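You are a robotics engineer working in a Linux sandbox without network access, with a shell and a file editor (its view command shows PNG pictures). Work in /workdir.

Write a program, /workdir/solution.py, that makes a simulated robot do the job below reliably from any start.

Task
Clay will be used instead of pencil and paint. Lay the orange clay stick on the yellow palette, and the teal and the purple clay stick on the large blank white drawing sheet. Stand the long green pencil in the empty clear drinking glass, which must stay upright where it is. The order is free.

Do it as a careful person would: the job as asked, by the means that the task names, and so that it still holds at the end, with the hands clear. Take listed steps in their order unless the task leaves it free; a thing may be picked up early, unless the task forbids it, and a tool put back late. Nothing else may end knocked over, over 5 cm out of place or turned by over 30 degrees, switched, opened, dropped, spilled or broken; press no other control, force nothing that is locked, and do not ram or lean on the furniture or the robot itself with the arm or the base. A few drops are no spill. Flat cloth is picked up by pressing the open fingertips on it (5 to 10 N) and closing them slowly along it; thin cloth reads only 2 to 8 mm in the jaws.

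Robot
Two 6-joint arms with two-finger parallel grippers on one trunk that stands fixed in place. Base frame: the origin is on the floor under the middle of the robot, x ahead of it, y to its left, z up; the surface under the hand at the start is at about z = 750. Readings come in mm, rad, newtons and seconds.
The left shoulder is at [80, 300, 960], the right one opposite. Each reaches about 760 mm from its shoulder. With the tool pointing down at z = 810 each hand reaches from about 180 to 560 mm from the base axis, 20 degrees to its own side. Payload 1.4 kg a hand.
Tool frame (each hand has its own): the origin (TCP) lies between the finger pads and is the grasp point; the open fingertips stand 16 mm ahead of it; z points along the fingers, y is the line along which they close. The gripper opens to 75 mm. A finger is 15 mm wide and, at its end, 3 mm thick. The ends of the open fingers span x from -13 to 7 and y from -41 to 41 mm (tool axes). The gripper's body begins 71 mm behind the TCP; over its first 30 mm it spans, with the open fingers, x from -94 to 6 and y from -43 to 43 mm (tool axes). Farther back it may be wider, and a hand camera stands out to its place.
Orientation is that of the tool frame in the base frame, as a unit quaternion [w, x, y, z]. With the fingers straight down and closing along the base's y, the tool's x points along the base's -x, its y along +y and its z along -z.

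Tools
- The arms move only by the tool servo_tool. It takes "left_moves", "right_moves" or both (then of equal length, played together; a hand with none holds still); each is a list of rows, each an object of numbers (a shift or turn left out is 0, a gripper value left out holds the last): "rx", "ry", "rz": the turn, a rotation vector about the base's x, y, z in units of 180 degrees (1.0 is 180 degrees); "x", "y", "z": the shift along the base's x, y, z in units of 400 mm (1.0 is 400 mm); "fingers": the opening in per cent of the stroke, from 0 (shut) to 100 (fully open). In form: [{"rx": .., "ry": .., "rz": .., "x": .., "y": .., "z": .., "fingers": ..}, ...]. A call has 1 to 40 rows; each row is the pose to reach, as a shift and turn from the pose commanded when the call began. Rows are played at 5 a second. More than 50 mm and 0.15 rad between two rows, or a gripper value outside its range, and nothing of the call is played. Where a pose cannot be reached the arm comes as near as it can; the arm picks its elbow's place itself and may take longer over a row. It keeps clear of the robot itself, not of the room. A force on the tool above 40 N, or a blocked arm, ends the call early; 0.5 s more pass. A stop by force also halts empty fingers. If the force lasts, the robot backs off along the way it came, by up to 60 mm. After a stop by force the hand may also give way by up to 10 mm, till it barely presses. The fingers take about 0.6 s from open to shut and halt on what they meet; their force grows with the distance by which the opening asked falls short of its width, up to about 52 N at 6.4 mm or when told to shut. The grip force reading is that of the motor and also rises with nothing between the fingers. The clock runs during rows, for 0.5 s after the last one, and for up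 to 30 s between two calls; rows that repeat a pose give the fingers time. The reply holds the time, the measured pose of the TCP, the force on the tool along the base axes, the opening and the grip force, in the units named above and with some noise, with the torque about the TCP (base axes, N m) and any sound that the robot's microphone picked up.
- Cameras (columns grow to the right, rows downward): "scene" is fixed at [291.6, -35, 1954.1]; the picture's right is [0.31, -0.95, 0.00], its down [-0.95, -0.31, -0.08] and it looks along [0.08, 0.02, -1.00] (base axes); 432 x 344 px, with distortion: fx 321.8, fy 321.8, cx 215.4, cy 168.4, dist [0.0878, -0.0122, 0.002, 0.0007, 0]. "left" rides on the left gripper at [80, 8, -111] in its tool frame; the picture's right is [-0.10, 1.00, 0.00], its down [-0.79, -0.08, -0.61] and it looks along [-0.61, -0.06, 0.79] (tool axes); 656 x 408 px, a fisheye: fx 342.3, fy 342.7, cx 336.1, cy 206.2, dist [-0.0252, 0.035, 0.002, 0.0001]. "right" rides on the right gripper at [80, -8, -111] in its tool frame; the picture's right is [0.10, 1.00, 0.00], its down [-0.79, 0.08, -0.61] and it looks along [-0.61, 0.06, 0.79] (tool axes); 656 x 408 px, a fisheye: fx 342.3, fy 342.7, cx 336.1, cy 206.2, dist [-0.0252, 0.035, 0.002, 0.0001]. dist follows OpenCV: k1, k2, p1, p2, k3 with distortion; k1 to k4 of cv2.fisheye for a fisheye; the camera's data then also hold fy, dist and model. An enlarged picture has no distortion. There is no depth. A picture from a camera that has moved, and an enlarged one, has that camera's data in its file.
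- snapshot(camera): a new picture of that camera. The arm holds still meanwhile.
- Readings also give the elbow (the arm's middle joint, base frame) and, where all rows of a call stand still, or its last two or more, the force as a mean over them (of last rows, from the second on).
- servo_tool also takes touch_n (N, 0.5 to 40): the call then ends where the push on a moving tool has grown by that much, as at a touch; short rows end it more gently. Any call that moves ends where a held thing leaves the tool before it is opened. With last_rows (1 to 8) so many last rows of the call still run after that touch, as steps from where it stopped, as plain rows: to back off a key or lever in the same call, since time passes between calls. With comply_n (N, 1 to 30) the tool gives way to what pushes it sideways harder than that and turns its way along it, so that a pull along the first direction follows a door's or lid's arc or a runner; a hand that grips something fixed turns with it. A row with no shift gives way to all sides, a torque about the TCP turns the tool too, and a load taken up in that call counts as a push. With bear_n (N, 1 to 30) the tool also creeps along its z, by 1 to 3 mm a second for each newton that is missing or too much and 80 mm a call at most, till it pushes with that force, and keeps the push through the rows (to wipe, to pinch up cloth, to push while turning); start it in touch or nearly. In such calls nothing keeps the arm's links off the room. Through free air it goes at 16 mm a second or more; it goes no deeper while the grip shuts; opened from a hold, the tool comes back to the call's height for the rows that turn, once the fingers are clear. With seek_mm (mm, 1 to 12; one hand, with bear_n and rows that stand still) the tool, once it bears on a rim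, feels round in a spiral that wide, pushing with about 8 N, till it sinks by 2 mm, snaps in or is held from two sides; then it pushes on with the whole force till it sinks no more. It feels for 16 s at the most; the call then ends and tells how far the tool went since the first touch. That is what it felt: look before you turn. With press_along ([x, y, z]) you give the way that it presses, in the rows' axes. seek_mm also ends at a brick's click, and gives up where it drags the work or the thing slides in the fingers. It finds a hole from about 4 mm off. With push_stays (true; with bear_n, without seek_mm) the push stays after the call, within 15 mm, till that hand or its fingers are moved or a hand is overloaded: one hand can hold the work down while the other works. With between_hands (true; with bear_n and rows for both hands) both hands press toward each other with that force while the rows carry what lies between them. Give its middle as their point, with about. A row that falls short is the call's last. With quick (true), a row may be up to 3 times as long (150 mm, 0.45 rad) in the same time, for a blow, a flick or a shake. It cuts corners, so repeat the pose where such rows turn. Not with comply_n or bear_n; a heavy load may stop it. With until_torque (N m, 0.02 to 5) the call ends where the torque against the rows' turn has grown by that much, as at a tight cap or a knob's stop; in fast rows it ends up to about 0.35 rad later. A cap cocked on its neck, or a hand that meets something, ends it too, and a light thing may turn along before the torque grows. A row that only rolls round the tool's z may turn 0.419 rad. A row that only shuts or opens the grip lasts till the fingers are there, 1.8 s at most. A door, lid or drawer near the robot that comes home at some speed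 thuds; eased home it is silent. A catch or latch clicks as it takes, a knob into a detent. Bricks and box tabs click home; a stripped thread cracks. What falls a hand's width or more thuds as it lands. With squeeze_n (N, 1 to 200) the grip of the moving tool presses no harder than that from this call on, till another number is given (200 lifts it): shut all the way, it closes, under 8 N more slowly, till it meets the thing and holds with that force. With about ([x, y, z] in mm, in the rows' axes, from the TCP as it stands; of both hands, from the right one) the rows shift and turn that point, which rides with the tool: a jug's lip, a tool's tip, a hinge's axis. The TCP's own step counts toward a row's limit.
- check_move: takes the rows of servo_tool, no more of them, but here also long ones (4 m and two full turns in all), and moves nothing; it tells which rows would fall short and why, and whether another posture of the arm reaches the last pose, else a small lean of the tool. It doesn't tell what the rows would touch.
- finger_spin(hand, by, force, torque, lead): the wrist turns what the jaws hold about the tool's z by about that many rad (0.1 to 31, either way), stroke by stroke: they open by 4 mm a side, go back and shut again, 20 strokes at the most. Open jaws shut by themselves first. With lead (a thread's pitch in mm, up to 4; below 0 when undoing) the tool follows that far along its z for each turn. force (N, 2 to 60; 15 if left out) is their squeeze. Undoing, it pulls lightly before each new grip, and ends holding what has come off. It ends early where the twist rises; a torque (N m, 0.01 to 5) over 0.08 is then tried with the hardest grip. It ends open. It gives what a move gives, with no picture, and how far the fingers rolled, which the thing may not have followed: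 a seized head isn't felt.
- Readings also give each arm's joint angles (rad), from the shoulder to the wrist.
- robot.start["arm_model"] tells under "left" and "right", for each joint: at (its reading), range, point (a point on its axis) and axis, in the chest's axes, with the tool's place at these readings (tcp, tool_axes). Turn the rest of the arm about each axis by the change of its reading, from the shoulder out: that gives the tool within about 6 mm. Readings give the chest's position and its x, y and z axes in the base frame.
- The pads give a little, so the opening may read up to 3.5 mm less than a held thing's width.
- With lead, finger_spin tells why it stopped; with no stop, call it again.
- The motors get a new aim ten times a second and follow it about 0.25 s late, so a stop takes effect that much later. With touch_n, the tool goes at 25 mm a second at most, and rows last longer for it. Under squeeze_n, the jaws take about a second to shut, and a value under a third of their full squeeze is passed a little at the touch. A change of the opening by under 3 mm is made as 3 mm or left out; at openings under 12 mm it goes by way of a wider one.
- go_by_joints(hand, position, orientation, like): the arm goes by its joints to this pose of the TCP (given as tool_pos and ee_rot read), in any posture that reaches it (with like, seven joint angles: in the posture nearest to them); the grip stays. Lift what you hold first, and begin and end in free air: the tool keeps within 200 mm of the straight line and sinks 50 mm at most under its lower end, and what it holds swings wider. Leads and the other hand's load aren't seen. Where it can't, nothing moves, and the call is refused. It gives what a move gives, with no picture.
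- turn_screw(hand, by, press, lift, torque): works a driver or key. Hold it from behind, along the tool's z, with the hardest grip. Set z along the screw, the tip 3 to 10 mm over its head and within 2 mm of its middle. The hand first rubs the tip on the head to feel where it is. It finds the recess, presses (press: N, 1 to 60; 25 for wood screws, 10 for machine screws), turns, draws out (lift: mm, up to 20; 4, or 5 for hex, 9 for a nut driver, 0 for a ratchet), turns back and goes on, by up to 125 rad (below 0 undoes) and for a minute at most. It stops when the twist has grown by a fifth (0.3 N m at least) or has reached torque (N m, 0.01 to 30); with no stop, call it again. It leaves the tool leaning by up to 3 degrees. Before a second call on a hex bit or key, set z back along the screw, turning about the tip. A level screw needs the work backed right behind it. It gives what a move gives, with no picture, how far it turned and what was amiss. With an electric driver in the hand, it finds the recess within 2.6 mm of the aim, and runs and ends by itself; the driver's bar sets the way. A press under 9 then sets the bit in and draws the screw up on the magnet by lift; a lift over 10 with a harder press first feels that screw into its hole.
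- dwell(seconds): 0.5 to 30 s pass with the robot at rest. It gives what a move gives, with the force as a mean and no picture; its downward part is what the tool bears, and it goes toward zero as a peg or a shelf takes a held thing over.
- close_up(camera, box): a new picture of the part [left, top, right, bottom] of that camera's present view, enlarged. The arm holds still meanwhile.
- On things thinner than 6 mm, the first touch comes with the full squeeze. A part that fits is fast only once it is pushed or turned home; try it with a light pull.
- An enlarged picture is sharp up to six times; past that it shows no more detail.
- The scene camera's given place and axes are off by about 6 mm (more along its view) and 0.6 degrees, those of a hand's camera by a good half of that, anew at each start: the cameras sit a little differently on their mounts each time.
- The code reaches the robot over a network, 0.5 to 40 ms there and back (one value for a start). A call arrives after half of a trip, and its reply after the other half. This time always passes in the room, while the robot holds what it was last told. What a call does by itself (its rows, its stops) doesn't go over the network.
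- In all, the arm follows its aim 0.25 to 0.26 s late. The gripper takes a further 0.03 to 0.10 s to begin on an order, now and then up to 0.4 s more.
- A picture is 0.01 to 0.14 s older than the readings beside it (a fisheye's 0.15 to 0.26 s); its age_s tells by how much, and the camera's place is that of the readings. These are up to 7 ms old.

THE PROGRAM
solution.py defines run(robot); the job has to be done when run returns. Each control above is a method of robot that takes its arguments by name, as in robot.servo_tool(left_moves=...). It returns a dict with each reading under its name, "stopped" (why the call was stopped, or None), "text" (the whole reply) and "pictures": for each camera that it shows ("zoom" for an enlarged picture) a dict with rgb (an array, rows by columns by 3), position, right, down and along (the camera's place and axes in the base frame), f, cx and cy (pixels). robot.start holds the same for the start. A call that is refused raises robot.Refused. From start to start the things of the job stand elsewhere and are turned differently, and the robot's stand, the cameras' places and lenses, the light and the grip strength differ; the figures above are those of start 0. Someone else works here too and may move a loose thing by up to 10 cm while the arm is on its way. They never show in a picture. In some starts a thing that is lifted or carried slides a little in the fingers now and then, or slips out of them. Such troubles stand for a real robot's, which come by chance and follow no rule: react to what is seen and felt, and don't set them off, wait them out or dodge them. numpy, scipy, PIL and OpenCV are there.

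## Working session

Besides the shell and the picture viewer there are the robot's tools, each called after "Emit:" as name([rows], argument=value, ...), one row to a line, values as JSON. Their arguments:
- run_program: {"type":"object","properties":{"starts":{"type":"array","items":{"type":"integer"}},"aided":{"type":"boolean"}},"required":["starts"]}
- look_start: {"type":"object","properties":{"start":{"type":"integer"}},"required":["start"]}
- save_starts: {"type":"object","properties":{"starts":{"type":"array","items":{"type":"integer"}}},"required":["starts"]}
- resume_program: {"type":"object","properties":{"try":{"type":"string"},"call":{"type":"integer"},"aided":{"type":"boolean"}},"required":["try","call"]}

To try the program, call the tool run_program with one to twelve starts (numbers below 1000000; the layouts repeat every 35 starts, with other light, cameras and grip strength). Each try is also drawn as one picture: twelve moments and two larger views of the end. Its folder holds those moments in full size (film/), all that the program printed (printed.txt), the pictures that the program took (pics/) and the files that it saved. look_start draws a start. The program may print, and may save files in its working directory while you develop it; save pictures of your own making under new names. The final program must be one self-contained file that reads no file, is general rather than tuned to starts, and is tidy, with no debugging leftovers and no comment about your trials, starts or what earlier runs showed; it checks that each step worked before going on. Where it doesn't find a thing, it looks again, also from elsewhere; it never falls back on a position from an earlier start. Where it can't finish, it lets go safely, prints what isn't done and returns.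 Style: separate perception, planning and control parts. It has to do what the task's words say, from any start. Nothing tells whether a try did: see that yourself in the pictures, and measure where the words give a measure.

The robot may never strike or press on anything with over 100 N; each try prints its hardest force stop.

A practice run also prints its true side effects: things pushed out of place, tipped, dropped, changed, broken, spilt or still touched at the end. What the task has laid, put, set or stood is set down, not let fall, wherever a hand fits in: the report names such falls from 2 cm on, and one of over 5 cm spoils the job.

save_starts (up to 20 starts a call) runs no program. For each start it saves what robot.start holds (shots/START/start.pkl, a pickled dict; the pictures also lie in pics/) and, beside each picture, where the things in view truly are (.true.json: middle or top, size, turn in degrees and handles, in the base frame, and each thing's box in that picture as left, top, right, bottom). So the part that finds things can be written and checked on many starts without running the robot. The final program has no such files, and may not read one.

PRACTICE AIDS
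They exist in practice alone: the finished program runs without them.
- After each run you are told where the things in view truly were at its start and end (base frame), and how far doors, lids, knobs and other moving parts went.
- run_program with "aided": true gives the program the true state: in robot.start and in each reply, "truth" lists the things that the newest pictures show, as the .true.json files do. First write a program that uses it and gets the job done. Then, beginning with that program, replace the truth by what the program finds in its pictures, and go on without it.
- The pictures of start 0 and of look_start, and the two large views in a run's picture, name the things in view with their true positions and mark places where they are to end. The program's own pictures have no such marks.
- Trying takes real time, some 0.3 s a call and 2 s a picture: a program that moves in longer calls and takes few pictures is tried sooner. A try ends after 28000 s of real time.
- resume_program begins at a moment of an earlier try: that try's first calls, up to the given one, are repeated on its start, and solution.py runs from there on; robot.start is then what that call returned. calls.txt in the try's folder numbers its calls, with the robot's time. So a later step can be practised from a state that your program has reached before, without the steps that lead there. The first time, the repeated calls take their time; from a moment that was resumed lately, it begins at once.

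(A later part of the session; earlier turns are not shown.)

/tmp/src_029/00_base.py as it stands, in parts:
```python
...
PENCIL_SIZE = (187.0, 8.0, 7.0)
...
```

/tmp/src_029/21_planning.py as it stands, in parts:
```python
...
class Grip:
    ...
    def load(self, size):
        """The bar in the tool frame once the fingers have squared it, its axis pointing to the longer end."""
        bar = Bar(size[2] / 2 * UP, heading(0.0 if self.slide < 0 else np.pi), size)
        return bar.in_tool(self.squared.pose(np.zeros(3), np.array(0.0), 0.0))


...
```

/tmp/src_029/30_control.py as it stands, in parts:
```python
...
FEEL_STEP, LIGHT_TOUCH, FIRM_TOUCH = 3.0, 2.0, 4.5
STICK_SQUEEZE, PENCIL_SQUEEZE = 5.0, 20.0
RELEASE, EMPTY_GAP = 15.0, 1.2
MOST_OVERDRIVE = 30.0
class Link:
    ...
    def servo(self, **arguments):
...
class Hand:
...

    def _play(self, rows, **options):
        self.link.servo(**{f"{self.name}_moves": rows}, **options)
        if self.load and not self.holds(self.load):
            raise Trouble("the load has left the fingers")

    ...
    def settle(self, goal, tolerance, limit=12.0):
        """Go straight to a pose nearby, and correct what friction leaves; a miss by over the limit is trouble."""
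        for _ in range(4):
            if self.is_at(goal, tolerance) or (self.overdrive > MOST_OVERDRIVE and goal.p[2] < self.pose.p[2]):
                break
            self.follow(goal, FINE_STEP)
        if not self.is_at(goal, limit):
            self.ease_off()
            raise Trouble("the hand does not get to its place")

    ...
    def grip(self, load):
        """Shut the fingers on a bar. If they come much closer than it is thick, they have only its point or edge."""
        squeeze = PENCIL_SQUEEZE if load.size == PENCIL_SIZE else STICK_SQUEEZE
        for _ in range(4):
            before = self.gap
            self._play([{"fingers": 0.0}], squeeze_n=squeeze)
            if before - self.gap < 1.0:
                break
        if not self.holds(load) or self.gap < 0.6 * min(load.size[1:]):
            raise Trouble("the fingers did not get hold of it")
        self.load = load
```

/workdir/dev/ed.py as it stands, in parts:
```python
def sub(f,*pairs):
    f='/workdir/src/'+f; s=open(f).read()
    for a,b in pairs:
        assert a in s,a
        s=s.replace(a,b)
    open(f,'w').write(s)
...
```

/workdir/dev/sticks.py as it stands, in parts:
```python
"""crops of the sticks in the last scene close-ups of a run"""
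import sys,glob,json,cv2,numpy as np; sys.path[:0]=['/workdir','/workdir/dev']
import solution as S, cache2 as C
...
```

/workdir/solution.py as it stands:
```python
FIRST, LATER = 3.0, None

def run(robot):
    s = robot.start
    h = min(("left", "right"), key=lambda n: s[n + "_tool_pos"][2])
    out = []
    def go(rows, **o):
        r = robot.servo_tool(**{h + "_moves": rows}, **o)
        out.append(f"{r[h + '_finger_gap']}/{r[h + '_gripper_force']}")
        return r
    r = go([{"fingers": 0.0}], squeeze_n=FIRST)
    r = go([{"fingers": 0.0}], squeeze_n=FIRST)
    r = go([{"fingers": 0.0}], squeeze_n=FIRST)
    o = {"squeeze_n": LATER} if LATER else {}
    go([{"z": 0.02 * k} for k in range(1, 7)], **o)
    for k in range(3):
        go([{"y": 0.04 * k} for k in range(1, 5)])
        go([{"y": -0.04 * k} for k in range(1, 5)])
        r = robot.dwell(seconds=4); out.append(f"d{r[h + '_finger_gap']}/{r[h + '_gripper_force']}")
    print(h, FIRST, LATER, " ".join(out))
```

Emit:
resume_program(try="029_start84231", call=122)

```text
start 84231: the program ran to its end; ended at 147 s after 13 calls; force stops 0; side effects: clay teal is still touched; picture: runs/031_start84231/film.png
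truly, at the start (base frame, mm): clay stick middle [509.0, -170.0, 755.0]; paint palette middle [322.0, -284.0, 756.0], turned 8.0 degrees; clay stick middle [622.0, 57.0, 755.0]; drawing sheet middle [445.0, 135.0, 750.0], its own corners [[621.0, 182.0, 750.0], [459.0, 316.0, 750.0], [270.0, 87.0, 750.0], [431.0, -47.0, 750.0]], 100% lying open; clay stick middle [552.0, 311.0, 755.0]; pencil middle [400.0, -69.0, 753.0], turned 141.0 degrees; water glass middle [543.0, -117.0, 816.0], turned -49.0 degrees; phone power button middle [309.0, -138.0, 754.0], slid to -0.0 (shut 0.0, open 1.0); mobile phone middle [340.0, -118.0, 754.0], turned 142.0 degrees; water jug middle [624.0, -370.0, 815.0], turned 175.0 degrees; phone volume button middle [285.0, -120.0, 754.0], slid to -0.0 (shut 0.0, open 1.0); paint box middle [736.0, -234.0, 758.0], turned 47.0 degrees; modelling clay box middle [752.0, 266.0, 760.0], turned 140.0 degrees; clay tray middle [752.0, 266.0, 754.0], slid to -0.0 (shut 0.0, open 150.0); pale paper sheet middle [792.0, 176.0, 750.0], its own corners [[971.0, 140.0, 750.0], [885.0, 332.0, 750.0], [614.0, 212.0, 750.0], [699.0, 20.0, 750.0]], 100% lying open; clay box flap middle [813.0, 215.0, 759.0], turned to 0.0 degrees (shut 0.0, open 170.0)
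truly, at the end (base frame, mm): clay stick middle [509.0, -170.0, 755.0]; paint palette middle [322.0, -284.0, 756.0], turned 8.0 degrees; clay stick middle [623.0, 60.0, 800.0]; drawing sheet middle [442.0, 130.0, 750.0], its own corners [[617.0, 180.0, 750.0], [453.0, 311.0, 750.0], [267.0, 79.0, 750.0], [431.0, -52.0, 750.0]], 100% lying open; clay stick middle [488.0, 195.0, 755.0]; pencil middle [400.0, -69.0, 753.0], turned 141.0 degrees; water glass middle [543.0, -117.0, 816.0], turned -49.0 degrees; paper sheet middle [810.0, 80.0, 751.0], its own corners [[991.0, 94.0, 750.0], [857.0, 255.0, 751.0], [630.0, 65.0, 758.0], [762.0, -96.0, 750.0]], 100% lying open; pale paper sheet middle [792.0, 176.0, 750.0], its own corners [[971.0, 140.0, 750.0], [885.0, 332.0, 750.0], [614.0, 212.0, 750.0], [699.0, 20.0, 750.0]], 100% lying open; modelling clay box middle [752.0, 266.0, 760.0], turned 140.0 degrees; clay tray middle [752.0, 266.0, 754.0], slid to -0.0 (shut 0.0, open 150.0); paper sheet middle [823.0, 182.0, 750.0], its own corners [[1002.0, 149.0, 750.0], [914.0, 340.0, 750.0], [644.0, 214.0, 750.0], [733.0, 24.0, 750.0]], 100% lying open; clay box flap middle [813.0, 215.0, 759.0], turned to 0.0 degrees (shut 0.0, open 170.0); paper sheet middle [838.0, 18.0, 750.0], its own corners [[1020.0, 24.0, 750.0], [893.0, 191.0, 751.0], [656.0, 12.0, 750.0], [783.0, -155.0, 750.0]], 100% lying open; paper sheet middle [879.0, 112.0, 751.0], its own corners [[1008.0, -17.0, 750.0], [1044.0, 190.0, 750.0], [751.0, 240.0, 751.0], [715.0, 33.0, 751.0]], 100% lying open; mobile phone middle [340.0, -118.0, 754.0], turned 142.0 degrees
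truly, parts that move: phone power button slides from 0 (shut) to 1 (open) mm: -0 at the start, -0 to -0 on the way, -0 at the end; phone volume button slides from 0 (shut) to 1 (open) mm: -0 at the start, -0 to -0 on the way, -0 at the end; clay tray slides from 0 (shut) to 150 (open) mm: -0 at the start, -0 to -0 on the way, -0 at the end; clay box flap turns from 0 (shut) to 170 (open) degrees: 0 at the start, 0 to 0 on the way, 0 at the end
left 3.0 None 16.5/4.2 16.5/3.1 16.2/2.4 16.2/2.7 16.2/2.8 16.2/2.1 d16.2/2.2 16.2/2.1 16.2/2.2 d16.2/2.0 16.2/2.7 16.2/2.6 d16.2/2.5
```

View /workdir/runs/029_start84231/pics/118_left.png

```text
The path /workdir/runs/029_start84231/pics/118_left.png does not exist. Please provide a valid path.
```

```bash
cd /workdir && ls runs/029_start84231/pics | tr '\n' ' '; echo; cat runs/031_start84231/calls.txt | tail -16
```

```text
000_left.json 000_left.png 000_right.json 000_right.png 000_scene.json 000_scene.png 006_zoom.json 006_zoom.png 007_zoom.json 007_zoom.png 008_zoom.json 008_zoom.png 009_zoom.json 009_zoom.png 010_zoom.json 010_zoom.png 011_zoom.json 011_zoom.png 012_zoom.json 012_zoom.png 013_zoom.json 013_zoom.png 017_zoom.json 017_zoom.png 018_zoom.json 018_zoom.png 019_zoom.json 019_zoom.png 022_zoom.json 022_zoom.png 023_zoom.json 023_zoom.png 027_left.json 027_left.png 028_zoom.json 028_zoom.png 032_left.json 032_left.png 043_left.json 043_left.png 055_left.json 055_left.png 056_zoom.json 056_zoom.png 071_zoom.json 071_zoom.png 072_zoom.json 072_zoom.png 073_zoom.json 073_zoom.png 074_zoom.json 074_zoom.png 075_zoom.json 075_zoom.png 076_zoom.json 076_zoom.png 077_zoom.json 077_zoom.png 078_zoom.json 078_zoom.png 082_left.json 082_left.png 085_zoom.json 085_zoom.png 086_zoom.json 086_zoom.png 087_zoom.json 087_zoom.png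 088_zoom.json 088_zoom.png 089_zoom.json 089_zoom.png 090_zoom.json 090_zoom.png 091_zoom.json 091_zoom.png 092_zoom.json 092_zoom.png 095_left.json 095_left.png 096_zoom.json 096_zoom.png 099_left.json 099_left.png 116_left.json 116_left.png 122_left.json 122_left.png 135_left.json 135_left.png 148_left.json 148_left.png 149_zoom.json 149_zoom.png 162_zoom.json 162_zoom.png 163_zoom.json 163_zoom.png 164_zoom.json 164_zoom.png 165_zoom.json 165_zoom.png 166_zoom.json 166_zoom.png 167_zoom.json 167_zoom.png 168_zoom.json 168_zoom.png 169_zoom.json 169_zoom.png 173_right.json 173_right.png 175_zoom.json 175_zoom.png 176_zoom.json 176_zoom.png 177_zoom.json 177_zoom.png 178_zoom.json 178_zoom.png 179_zoom.json 179_zoom.png 180_zoom.json 180_zoom.png 181_zoom.json 181_zoom.png 184_right.json 184_right.png 185_zoom.json 185_zoom.png 188_right.json 188_right.png 197_right.json 197_right.png 206_right.json 206_right.png 207_zoom.json 207_zoom.png 221_zoom.json 221_zoom.png 222_zoom.json 222_zoom.png 223_zoom.json 223_zoom.png 224_zoom.json 224_zoom.png 225_zoom.json 225_zoom.png 226_zoom.json 226_zoom.png 227_zoom.json 227_zoom.png 231_right.json 231_right.png 232_zoom.json 232_zoom.png 235_right.json 235_right.png 242_right.json 242_right.png 248_zoom.json 248_zoom.png 253_zoom.json 253_zoom.png 256_zoom.json 256_zoom.png 271_right.json 271_right.png 273_zoom.json 273_zoom.png 274_zoom.json 274_zoom.png 275_zoom.json 275_zoom.png 276_zoom.json 276_zoom.png 277_zoom.json 277_zoom.png 278_zoom.json 278_zoom.png 279_zoom.json 279_zoom.png 
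120 118.3 s servo_tool
121 119.0 s servo_tool
122 119.7 s servo_tool
123 122.2 s servo_tool
124 122.9 s servo_tool
125 123.7 s servo_tool
126 125.4 s servo_tool
127 126.7 s servo_tool
128 128.0 s servo_tool
129 132.5 s dwell
130 133.8 s servo_tool
131 135.2 s servo_tool
132 139.7 s dwell
133 141.0 s servo_tool
134 142.3 s servo_tool
135 146.8 s dwell
```

```bash
cd /workdir && cat dev/show.py | head -30; python dev/show.py 2 408 runs/029_start84231/pics/{116,122,135,148}_left.png
```

```text
import sys, cv2, numpy as np
def tile(ims,cols=3,h=400,out='viz/a.png',labels=None):
    rs=[]
    ims=[cv2.resize(i,(int(i.shape[1]*h/i.shape[0]),h),interpolation=cv2.INTER_AREA if i.shape[0]>h else cv2.INTER_CUBIC) for i in ims]
    if labels:
        for i,l in zip(ims,labels): cv2.putText(i,str(l),(3,16),0,0.55,(0,0,255),2)
    for k in range(0,len(ims),cols): rs.append(np.hstack(ims[k:k+cols]))
    W=max(r.shape[1] for r in rs)
    cv2.imwrite(out,np.vstack([np.pad(r,((0,0),(0,W-r.shape[1]),(0,0))) for r in rs]))
if __name__=='__main__':
    cols=int(sys.argv[1]); h=int(sys.argv[2]); fs=sys.argv[3:]
    tile([cv2.imread(f) for f in fs],cols,h,labels=[f.split('/')[-1][:-4] for f in fs])
```

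View /workdir/viz/a.png

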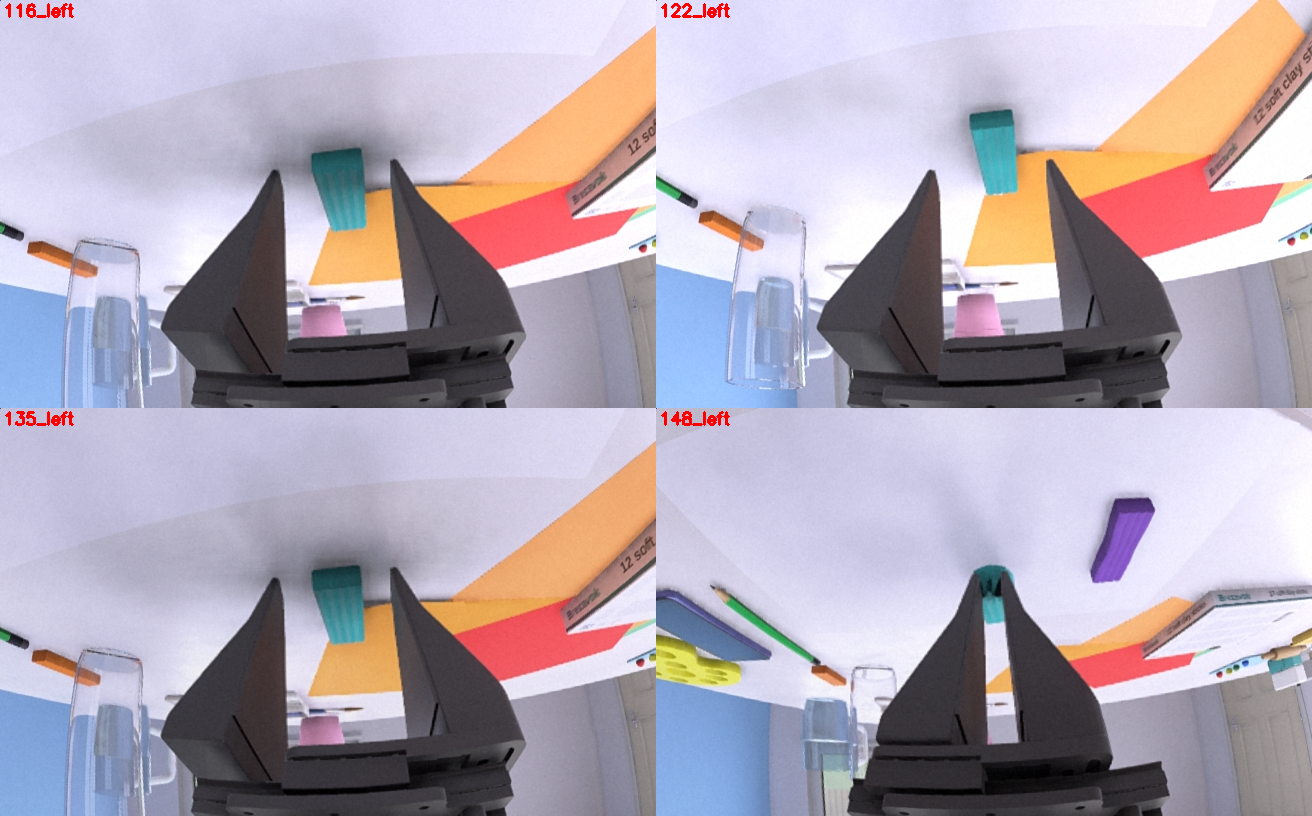

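```bash
cd /workdir && cat > dev/exp_grip.py <<'EOF'
FIRST, LATER = 5.0, 3.0

def run(robot):
    s = robot.start
    h = min(("left", "right"), key=lambda n: s[n + "_tool_pos"][2])
    out = []
    def go(rows, **o):
        r = robot.servo_tool(**{h + "_moves": rows}, **o)
        out.append(f"{r[h + '_finger_gap']}/{r[h + '_gripper_force']}")
        return r
    r = go([{"fingers": 0.0}], squeeze_n=FIRST)
    r = go([{"fingers": 0.0}], squeeze_n=LATER)
    r = go([{"fingers": 0.0}], squeeze_n=LATER)
    go([{"z": 0.02 * k} for k in range(1, 7)])
    for k in range(3):
        go([{"y": 0.04 * k} for k in range(1, 5)])
        go([{"y": -0.04 * k} for k in range(1, 5)])
        r = robot.dwell(seconds=4); out.append(f"d{r[h + '_finger_gap']}/{r[h + '_gripper_force']}")
    robot.snapshot(camera=h)
    print(h, FIRST, LATER, " ".join(out))
EOF
cp dev/exp_grip.py solution.py
```

```text
(no output)
```

Emit:
resume_program(try="029_start84231", call=122)

```text
start 84231: the program ran to its end; ended at 147 s after 14 calls; force stops 0; side effects: clay teal is still touched; picture: runs/032_start84231/film.png
truly, at the start (base frame, mm): clay stick middle [509.0, -170.0, 755.0]; paint palette middle [322.0, -284.0, 756.0], turned 8.0 degrees; clay stick middle [622.0, 57.0, 755.0]; drawing sheet middle [445.0, 135.0, 750.0], its own corners [[621.0, 182.0, 750.0], [459.0, 316.0, 750.0], [270.0, 87.0, 750.0], [431.0, -47.0, 750.0]], 100% lying open; clay stick middle [552.0, 311.0, 755.0]; pencil middle [400.0, -69.0, 753.0], turned 141.0 degrees; water glass middle [543.0, -117.0, 816.0], turned -49.0 degrees; phone power button middle [309.0, -138.0, 754.0], slid to -0.0 (shut 0.0, open 1.0); mobile phone middle [340.0, -118.0, 754.0], turned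 142.0 degrees; water jug middle [624.0, -370.0, 815.0], turned 175.0 degrees; phone volume button middle [285.0, -120.0, 754.0], slid to -0.0 (shut 0.0, open 1.0); paint box middle [736.0, -234.0, 758.0], turned 47.0 degrees; modelling clay box middle [752.0, 266.0, 760.0], turned 140.0 degrees; clay tray middle [752.0, 266.0, 754.0], slid to -0.0 (shut 0.0, open 150.0); pale paper sheet middle [792.0, 176.0, 750.0], its own corners [[971.0, 140.0, 750.0], [885.0, 332.0, 750.0], [614.0, 212.0, 750.0], [699.0, 20.0, 750.0]], 100% lying open; clay box flap middle [813.0, 215.0, 759.0], turned to 0.0 degrees (shut 0.0, open 170.0)
truly, at the end (base frame, mm): clay stick middle [509.0, -170.0, 755.0]; paint palette middle [322.0, -284.0, 756.0], turned 8.0 degrees; clay stick middle [623.0, 60.0, 799.0]; drawing sheet middle [442.0, 130.0, 750.0], its own corners [[617.0, 180.0, 750.0], [453.0, 311.0, 750.0], [267.0, 79.0, 750.0], [431.0, -52.0, 750.0]], 100% lying open; clay stick middle [488.0, 195.0, 755.0]; pencil middle [400.0, -69.0, 753.0], turned 141.0 degrees; water glass middle [543.0, -117.0, 816.0], turned -49.0 degrees; paper sheet middle [810.0, 80.0, 751.0], its own corners [[991.0, 94.0, 750.0], [857.0, 255.0, 751.0], [630.0, 65.0, 758.0], [762.0, -96.0, 750.0]], 100% lying open; pale paper sheet middle [792.0, 176.0, 750.0], its own corners [[971.0, 140.0, 750.0], [885.0, 332.0, 750.0], [614.0, 212.0, 750.0], [699.0, 20.0, 750.0]], 100% lying open; modelling clay box middle [752.0, 266.0, 760.0], turned 140.0 degrees; clay tray middle [752.0, 266.0, 754.0], slid to -0.0 (shut 0.0, open 150.0); paper sheet middle [823.0, 182.0, 750.0], its own corners [[1002.0, 149.0, 750.0], [914.0, 340.0, 750.0], [644.0, 214.0, 750.0], [733.0, 24.0, 750.0]], 100% lying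 open; clay box flap middle [813.0, 215.0, 759.0], turned to 0.0 degrees (shut 0.0, open 170.0); paper sheet middle [838.0, 18.0, 750.0], its own corners [[1020.0, 24.0, 750.0], [893.0, 191.0, 751.0], [656.0, 12.0, 750.0], [783.0, -155.0, 750.0]], 100% lying open; paper sheet middle [879.0, 112.0, 751.0], its own corners [[1008.0, -17.0, 750.0], [1044.0, 190.0, 750.0], [751.0, 240.0, 751.0], [715.0, 33.0, 751.0]], 100% lying open; mobile phone middle [340.0, -118.0, 754.0], turned 142.0 degrees
truly, parts that move: phone power button slides from 0 (shut) to 1 (open) mm: -0 at the start, -0 to -0 on the way, -0 at the end; phone volume button slides from 0 (shut) to 1 (open) mm: -0 at the start, -0 to -0 on the way, -0 at the end; clay tray slides from 0 (shut) to 150 (open) mm: -0 at the start, -0 to -0 on the way, -0 at the end; clay box flap turns from 0 (shut) to 170 (open) degrees: 0 at the start, 0 to 0 on the way, 0 at the end
left 5.0 3.0 16.5/3.9 16.5/3.1 16.5/2.8 16.2/3.2 16.2/2.3 16.2/2.0 d16.2/2.2 16.2/2.4 16.2/2.4 d16.2/2.6 16.2/2.8 16.2/2.3 d16.2/2.5
```

```bash
cd /workdir && sed -e 's/^FIRST, LATER = .*/FIRST, LATER = 2.0, 2.0/' dev/exp_grip.py > solution.py
```

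```text
(no output)
```

Emit:
resume_program(try="029_start84231", call=122)

```text
start 84231: the program ran to its end; ended at 147 s after 14 calls; force stops 0; side effects: clay teal is still touched; picture: runs/033_start84231/film.png
truly, at the start (base frame, mm): clay stick middle [509.0, -170.0, 755.0]; paint palette middle [322.0, -284.0, 756.0], turned 8.0 degrees; clay stick middle [622.0, 57.0, 755.0]; drawing sheet middle [445.0, 135.0, 750.0], its own corners [[621.0, 182.0, 750.0], [459.0, 316.0, 750.0], [270.0, 87.0, 750.0], [431.0, -47.0, 750.0]], 100% lying open; clay stick middle [552.0, 311.0, 755.0]; pencil middle [400.0, -69.0, 753.0], turned 141.0 degrees; water glass middle [543.0, -117.0, 816.0], turned -49.0 degrees; phone power button middle [309.0, -138.0, 754.0], slid to -0.0 (shut 0.0, open 1.0); mobile phone middle [340.0, -118.0, 754.0], turned 142.0 degrees; water jug middle [624.0, -370.0, 815.0], turned 175.0 degrees; phone volume button middle [285.0, -120.0, 754.0], slid to -0.0 (shut 0.0, open 1.0); paint box middle [736.0, -234.0, 758.0], turned 47.0 degrees; modelling clay box middle [752.0, 266.0, 760.0], turned 140.0 degrees; clay tray middle [752.0, 266.0, 754.0], slid to -0.0 (shut 0.0, open 150.0); pale paper sheet middle [792.0, 176.0, 750.0], its own corners [[971.0, 140.0, 750.0], [885.0, 332.0, 750.0], [614.0, 212.0, 750.0], [699.0, 20.0, 750.0]], 100% lying open; clay box flap middle [813.0, 215.0, 759.0], turned to 0.0 degrees (shut 0.0, open 170.0)
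truly, at the end (base frame, mm): clay stick middle [509.0, -170.0, 755.0]; paint palette middle [322.0, -284.0, 756.0], turned 8.0 degrees; clay stick middle [624.0, 72.0, 777.0]; drawing sheet middle [442.0, 130.0, 750.0], its own corners [[617.0, 180.0, 750.0], [453.0, 311.0, 750.0], [267.0, 79.0, 750.0], [431.0, -52.0, 750.0]], 100% lying open; clay stick middle [488.0, 195.0, 755.0]; pencil middle [400.0, -69.0, 753.0], turned 141.0 degrees; water glass middle [543.0, -117.0, 816.0], turned -49.0 degrees; pale paper sheet middle [792.0, 176.0, 750.0], its own corners [[971.0, 141.0, 750.0], [885.0, 332.0, 750.0], [614.0, 212.0, 750.0], [699.0, 20.0, 750.0]], 100% lying open; paper sheet middle [818.0, 81.0, 752.0], its own corners [[998.0, 108.0, 750.0], [853.0, 260.0, 751.0], [643.0, 50.0, 758.0], [783.0, -97.0, 753.0]], 100% lying open; modelling clay box middle [752.0, 266.0, 760.0], turned 140.0 degrees; clay tray middle [752.0, 266.0, 754.0], slid to -0.0 (shut 0.0, open 150.0); paper sheet middle [823.0, 182.0, 750.0], its own corners [[1002.0, 149.0, 750.0], [914.0, 340.0, 750.0], [644.0, 214.0, 750.0], [733.0, 24.0, 750.0]], 100% lying open; clay box flap middle [814.0, 215.0, 759.0], turned to 0.0 degrees (shut 0.0, open 170.0); paper sheet middle [838.0, 18.0, 750.0], its own corners [[1020.0, 24.0, 750.0], [893.0, 192.0, 751.0], [656.0, 12.0, 750.0], [783.0, -155.0, 750.0]], 100% lying open; paper sheet middle [880.0, 112.0, 751.0], its own corners [[1009.0, -16.0, 750.0], [1044.0, 191.0, 750.0], [751.0, 240.0, 751.0], [716.0, 33.0, 761.0]], 100% lying open; mobile phone middle [340.0, -118.0, 754.0], turned 142.0 degrees
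truly, parts that move: phone power button slides from 0 (shut) to 1 (open) mm: -0 at the start, -0 to -0 on the way, -0 at the end; phone volume button slides from 0 (shut) to 1 (open) mm: -0 at the start, -0 to -0 on the way, -0 at the end; clay tray slides from 0 (shut) to 150 (open) mm: -0 at the start, -0 to -0 on the way, -0 at the end; clay box flap turns from 0 (shut) to 170 (open) degrees: 0 at the start, 0 to 0 on the way, 0 at the end
left 2.0 2.0 18.8/2.2 18.8/1.4 18.8/2.0 18.6/0.6 15.1/2.2 15.1/2.3 d15.1/2.1 15.1/2.4 15.1/2.3 d15.1/1.9 15.1/1.6 9.0/2.1 d9.0/1.7
```

```bash
cd /workdir && python - <<'EOF'
import sys; sys.path.insert(0,'/workdir/dev')
from ed import sub
sub('30_control.py',
("STICK_SQUEEZE, PENCIL_SQUEEZE = 5.0, 20.0\n","PENCIL_SQUEEZE, STICK_SQUEEZE, EASED_SQUEEZE = 20.0, 5.0, 3.0\n"),
('''    def _play(self, rows, **options):
        self.link.servo(**{f"{self.name}_moves": rows}, **options)
''','''    def squeeze_for(self, bar):
        """Clay that has given way under the fingers is held more lightly, or they would sink in farther."""
        if bar.size == PENCIL_SIZE:
            return PENCIL_SQUEEZE
        return EASED_SQUEEZE if self.gap < bar.size[1] - 2 else STICK_SQUEEZE

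    def _play(self, rows, **options):
        if self.load:
            options["squeeze_n"] = self.squeeze_for(self.load)
        self.link.servo(**{f"{self.name}_moves": rows}, **options)
'''),
('''        squeeze = PENCIL_SQUEEZE if load.size == PENCIL_SIZE else STICK_SQUEEZE
''',''),
('squeeze_n=squeeze)','squeeze_n=self.squeeze_for(load))'))
EOF
grep -n "PENCIL_SIZE\b" src/00_base.py | head; grep -n "possible_sizes" -A8 src/10_perception.py | head -40; grep -n "def in_tool" -A4 src/00_base.py; sed -e 's/^FIRST, LATER = .*/FIRST, LATER = 5.0, 3.0/' dev/exp_grip.py > solution.py
```

```text
26:PENCIL_SIZE = (187.0, 8.0, 7.0)
158:        return Vessel(self.foot, 2 * self.radius, GLASS_FLOOR + PENCIL_SIZE[0], 0.4)
209:def possible_sizes(colour):
210-    return [PENCIL_SIZE] if colour == "green" else [STICK_SIZE, STICK_ON_EDGE]
211-
212-
213-def coloured_length(size):
214-    return PENCIL_GREEN if size == PENCIL_SIZE else size[0]
215-
216-
217-def find_bar(view, colour, least_score=0.5, sheen=0.25):
--
219:    sizes = possible_sizes(colour)
220-    length, mask = coloured_length(sizes[0]), view.mask(colour, sheen)
221-    ground = (pale_mask(view.rgb) | view.mask("yellow")) & view.seen
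222-    labels, _ = ndimage.label(cv2.dilate(mask.astype(np.uint8), disc(2 / view.step)))
223-    best, pad = (least_score, None), int(0.6 * length / view.step)
224-    for label, box in enumerate(ndimage.find_objects(labels), 1):
225-        cells = np.argwhere((labels[box] == label) & mask[box])
226-        if not 0.2 < len(cells) * view.step ** 2 / (length * sizes[0][1]) < 5:
227-            continue
136:    def in_tool(self, pose):
137-        return Bar(pose.to_tool(self.centre), pose.R.T @ self.axis, self.size)
138-
139-    def in_base(self, pose):
140-        return Bar(pose.to_base(self.centre), pose.R @ self.axis, self.size)
```

Emit:
resume_program(try="029_start346495", call=89)

```text
start 346495: the program ran to its end; ended at 119 s after 14 calls; force stops 0; side effects: clay teal is still touched; picture: runs/034_start346495/film.png
truly, at the start (base frame, mm): clay stick middle [439.0, -241.0, 755.0]; paint palette middle [337.0, -355.0, 756.0], turned 45.0 degrees; clay stick middle [552.0, -14.0, 755.0]; drawing sheet middle [374.0, 64.0, 750.0], its own corners [[550.0, 112.0, 750.0], [388.0, 245.0, 750.0], [199.0, 16.0, 750.0], [361.0, -117.0, 750.0]], 100% lying open; clay stick middle [481.0, 240.0, 755.0]; pencil middle [408.0, -104.0, 753.0], turned -136.0 degrees; water glass middle [527.0, -213.0, 816.0], turned 172.0 degrees; mobile phone middle [269.0, -189.0, 754.0], turned 142.0 degrees; water jug middle [554.0, -440.0, 815.0], turned 175.0 degrees; phone power button middle [238.0, -209.0, 754.0], slid to -0.0 (shut 0.0, open 1.0); phone volume button middle [215.0, -190.0, 754.0], slid to -0.0 (shut 0.0, open 1.0); paint box middle [665.0, -304.0, 758.0], turned 47.0 degrees; modelling clay box middle [681.0, 195.0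, 760.0], turned 140.0 degrees; clay tray middle [682.0, 195.0, 754.0], slid to -0.0 (shut 0.0, open 150.0); clay box flap middle [743.0, 144.0, 759.0], turned to 0.0 degrees (shut 0.0, open 170.0); art brush middle [767.0, -329.0, 755.0], turned 47.0 degrees
truly, at the end (base frame, mm): clay stick middle [439.0, -241.0, 755.0]; paint palette middle [337.0, -355.0, 756.0], turned 45.0 degrees; clay stick middle [549.0, -12.0, 800.0]; drawing sheet middle [375.0, 63.0, 750.0], its own corners [[550.0, 111.0, 750.0], [388.0, 245.0, 750.0], [199.0, 15.0, 750.0], [362.0, -118.0, 750.0]], 100% lying open; clay stick middle [422.0, 124.0, 755.0]; pencil middle [408.0, -104.0, 753.0], turned -136.0 degrees; water glass middle [527.0, -213.0, 816.0], turned 172.0 degrees; paper sheet middle [739.0, 9.0, 751.0], its own corners [[920.0, 23.0, 750.0], [786.0, 185.0, 751.0], [559.0, -5.0, 758.0], [692.0, -167.0, 750.0]], 100% lying open; pale paper sheet middle [722.0, 105.0, 750.0], its own corners [[900.0, 70.0, 750.0], [815.0, 262.0, 750.0], [543.0, 141.0, 750.0], [629.0, -51.0, 750.0]], 100% lying open; modelling clay box middle [681.0, 195.0, 760.0], turned 140.0 degrees; clay tray middle [682.0, 195.0, 754.0], slid to -0.0 (shut 0.0, open 150.0); paper sheet middle [753.0, 111.0, 750.0], its own corners [[932.0, 79.0, 750.0], [843.0, 269.0, 750.0], [574.0, 143.0, 750.0], [662.0, -47.0, 750.0]], 100% lying open; paper sheet middle [767.0, -53.0, 750.0], its own corners [[949.0, -47.0, 750.0], [822.0, 121.0, 751.0], [585.0, -58.0, 750.0], [712.0, -226.0, 750.0]], 100% lying open; clay box flap middle [743.0, 144.0, 759.0], turned to 0.0 degrees (shut 0.0, open 170.0); mobile phone middle [269.0, -189.0, 754.0], turned 142.0 degrees; paper sheet middle [809.0, 41.0, 751.0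], its own corners [[937.0, -88.0, 750.0], [973.0, 119.0, 750.0], [680.0, 170.0, 751.0], [645.0, -37.0, 751.0]], 100% lying open
truly, parts that move: phone power button slides from 0 (shut) to 1 (open) mm: -0 at the start, -0 to -0 on the way, -0 at the end; phone volume button slides from 0 (shut) to 1 (open) mm: -0 at the start, -0 to -0 on the way, -0 at the end; clay tray slides from 0 (shut) to 150 (open) mm: -0 at the start, -0 to -0 on the way, -0 at the end; clay box flap turns from 0 (shut) to 170 (open) degrees: 0 at the start, 0 to 0 on the way, 0 at the end
left 5.0 3.0 17.8/3.1 17.8/2.8 17.8/2.5 17.8/2.2 17.8/2.6 17.8/2.3 d17.8/2.5 17.8/2.9 17.8/2.0 d17.8/1.9 17.8/1.9 17.8/2.2 d17.8/2.1
```

```bash
cd /workdir && python - <<'EOF'
import sys; sys.path.insert(0,'/workdir/dev')
from ed import sub
sub('30_control.py',
('''    def squeeze_for(self, bar):
        """Clay that has given way under the fingers is held more lightly, or they would sink in farther."""
        if bar.size == PENCIL_SIZE:
            return PENCIL_SQUEEZE
        return EASED_SQUEEZE if self.gap < bar.size[1] - 2 else STICK_SQUEEZE

    def _play(self, rows, **options):
        if self.load:
            options["squeeze_n"] = self.squeeze_for(self.load)
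''','''    def dents(self, bar):
        """Whether it is clay that has given way; unless it is then held more lightly, the fingers sink in farther."""
        return bar.size != PENCIL_SIZE and self.gap < bar.size[1] - 2

    def _play(self, rows, **options):
        if self.load and self.dents(self.load):
            options["squeeze_n"] = EASED_SQUEEZE
'''),
('''        for _ in range(4):
            before = self.gap
            self._play([{"fingers": 0.0}], squeeze_n=self.squeeze_for(load))
''','''        squeeze = PENCIL_SQUEEZE if load.size == PENCIL_SIZE else STICK_SQUEEZE
        for _ in range(4):
            before = self.gap
            self._play([{"fingers": 0.0}], squeeze_n=EASED_SQUEEZE if self.dents(load) else squeeze)
'''))
EOF
dev/build.sh; diff /tmp/solution_029.py solution.py; awk 'length>120' solution.py; cp solution.py /tmp/solution_035.py; cp -r src /tmp/src_035
```

```text
1905 solution.py
1345c1345
< STICK_SQUEEZE, PENCIL_SQUEEZE = 5.0, 20.0
---
> PENCIL_SQUEEZE, STICK_SQUEEZE, EASED_SQUEEZE = 20.0, 5.0, 3.0
1415a1416,1419
>     def dents(self, bar):
>         """Whether it is clay that has given way; unless it is then held more lightly, the fingers sink in farther."""
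>         return bar.size != PENCIL_SIZE and self.gap < bar.size[1] - 2
> 
1416a1421,1422
>         if self.load and self.dents(self.load):
>             options["squeeze_n"] = EASED_SQUEEZE
1503c1509
<             self._play([{"fingers": 0.0}], squeeze_n=squeeze)
---
>             self._play([{"fingers": 0.0}], squeeze_n=EASED_SQUEEZE if self.dents(load) else squeeze)
```

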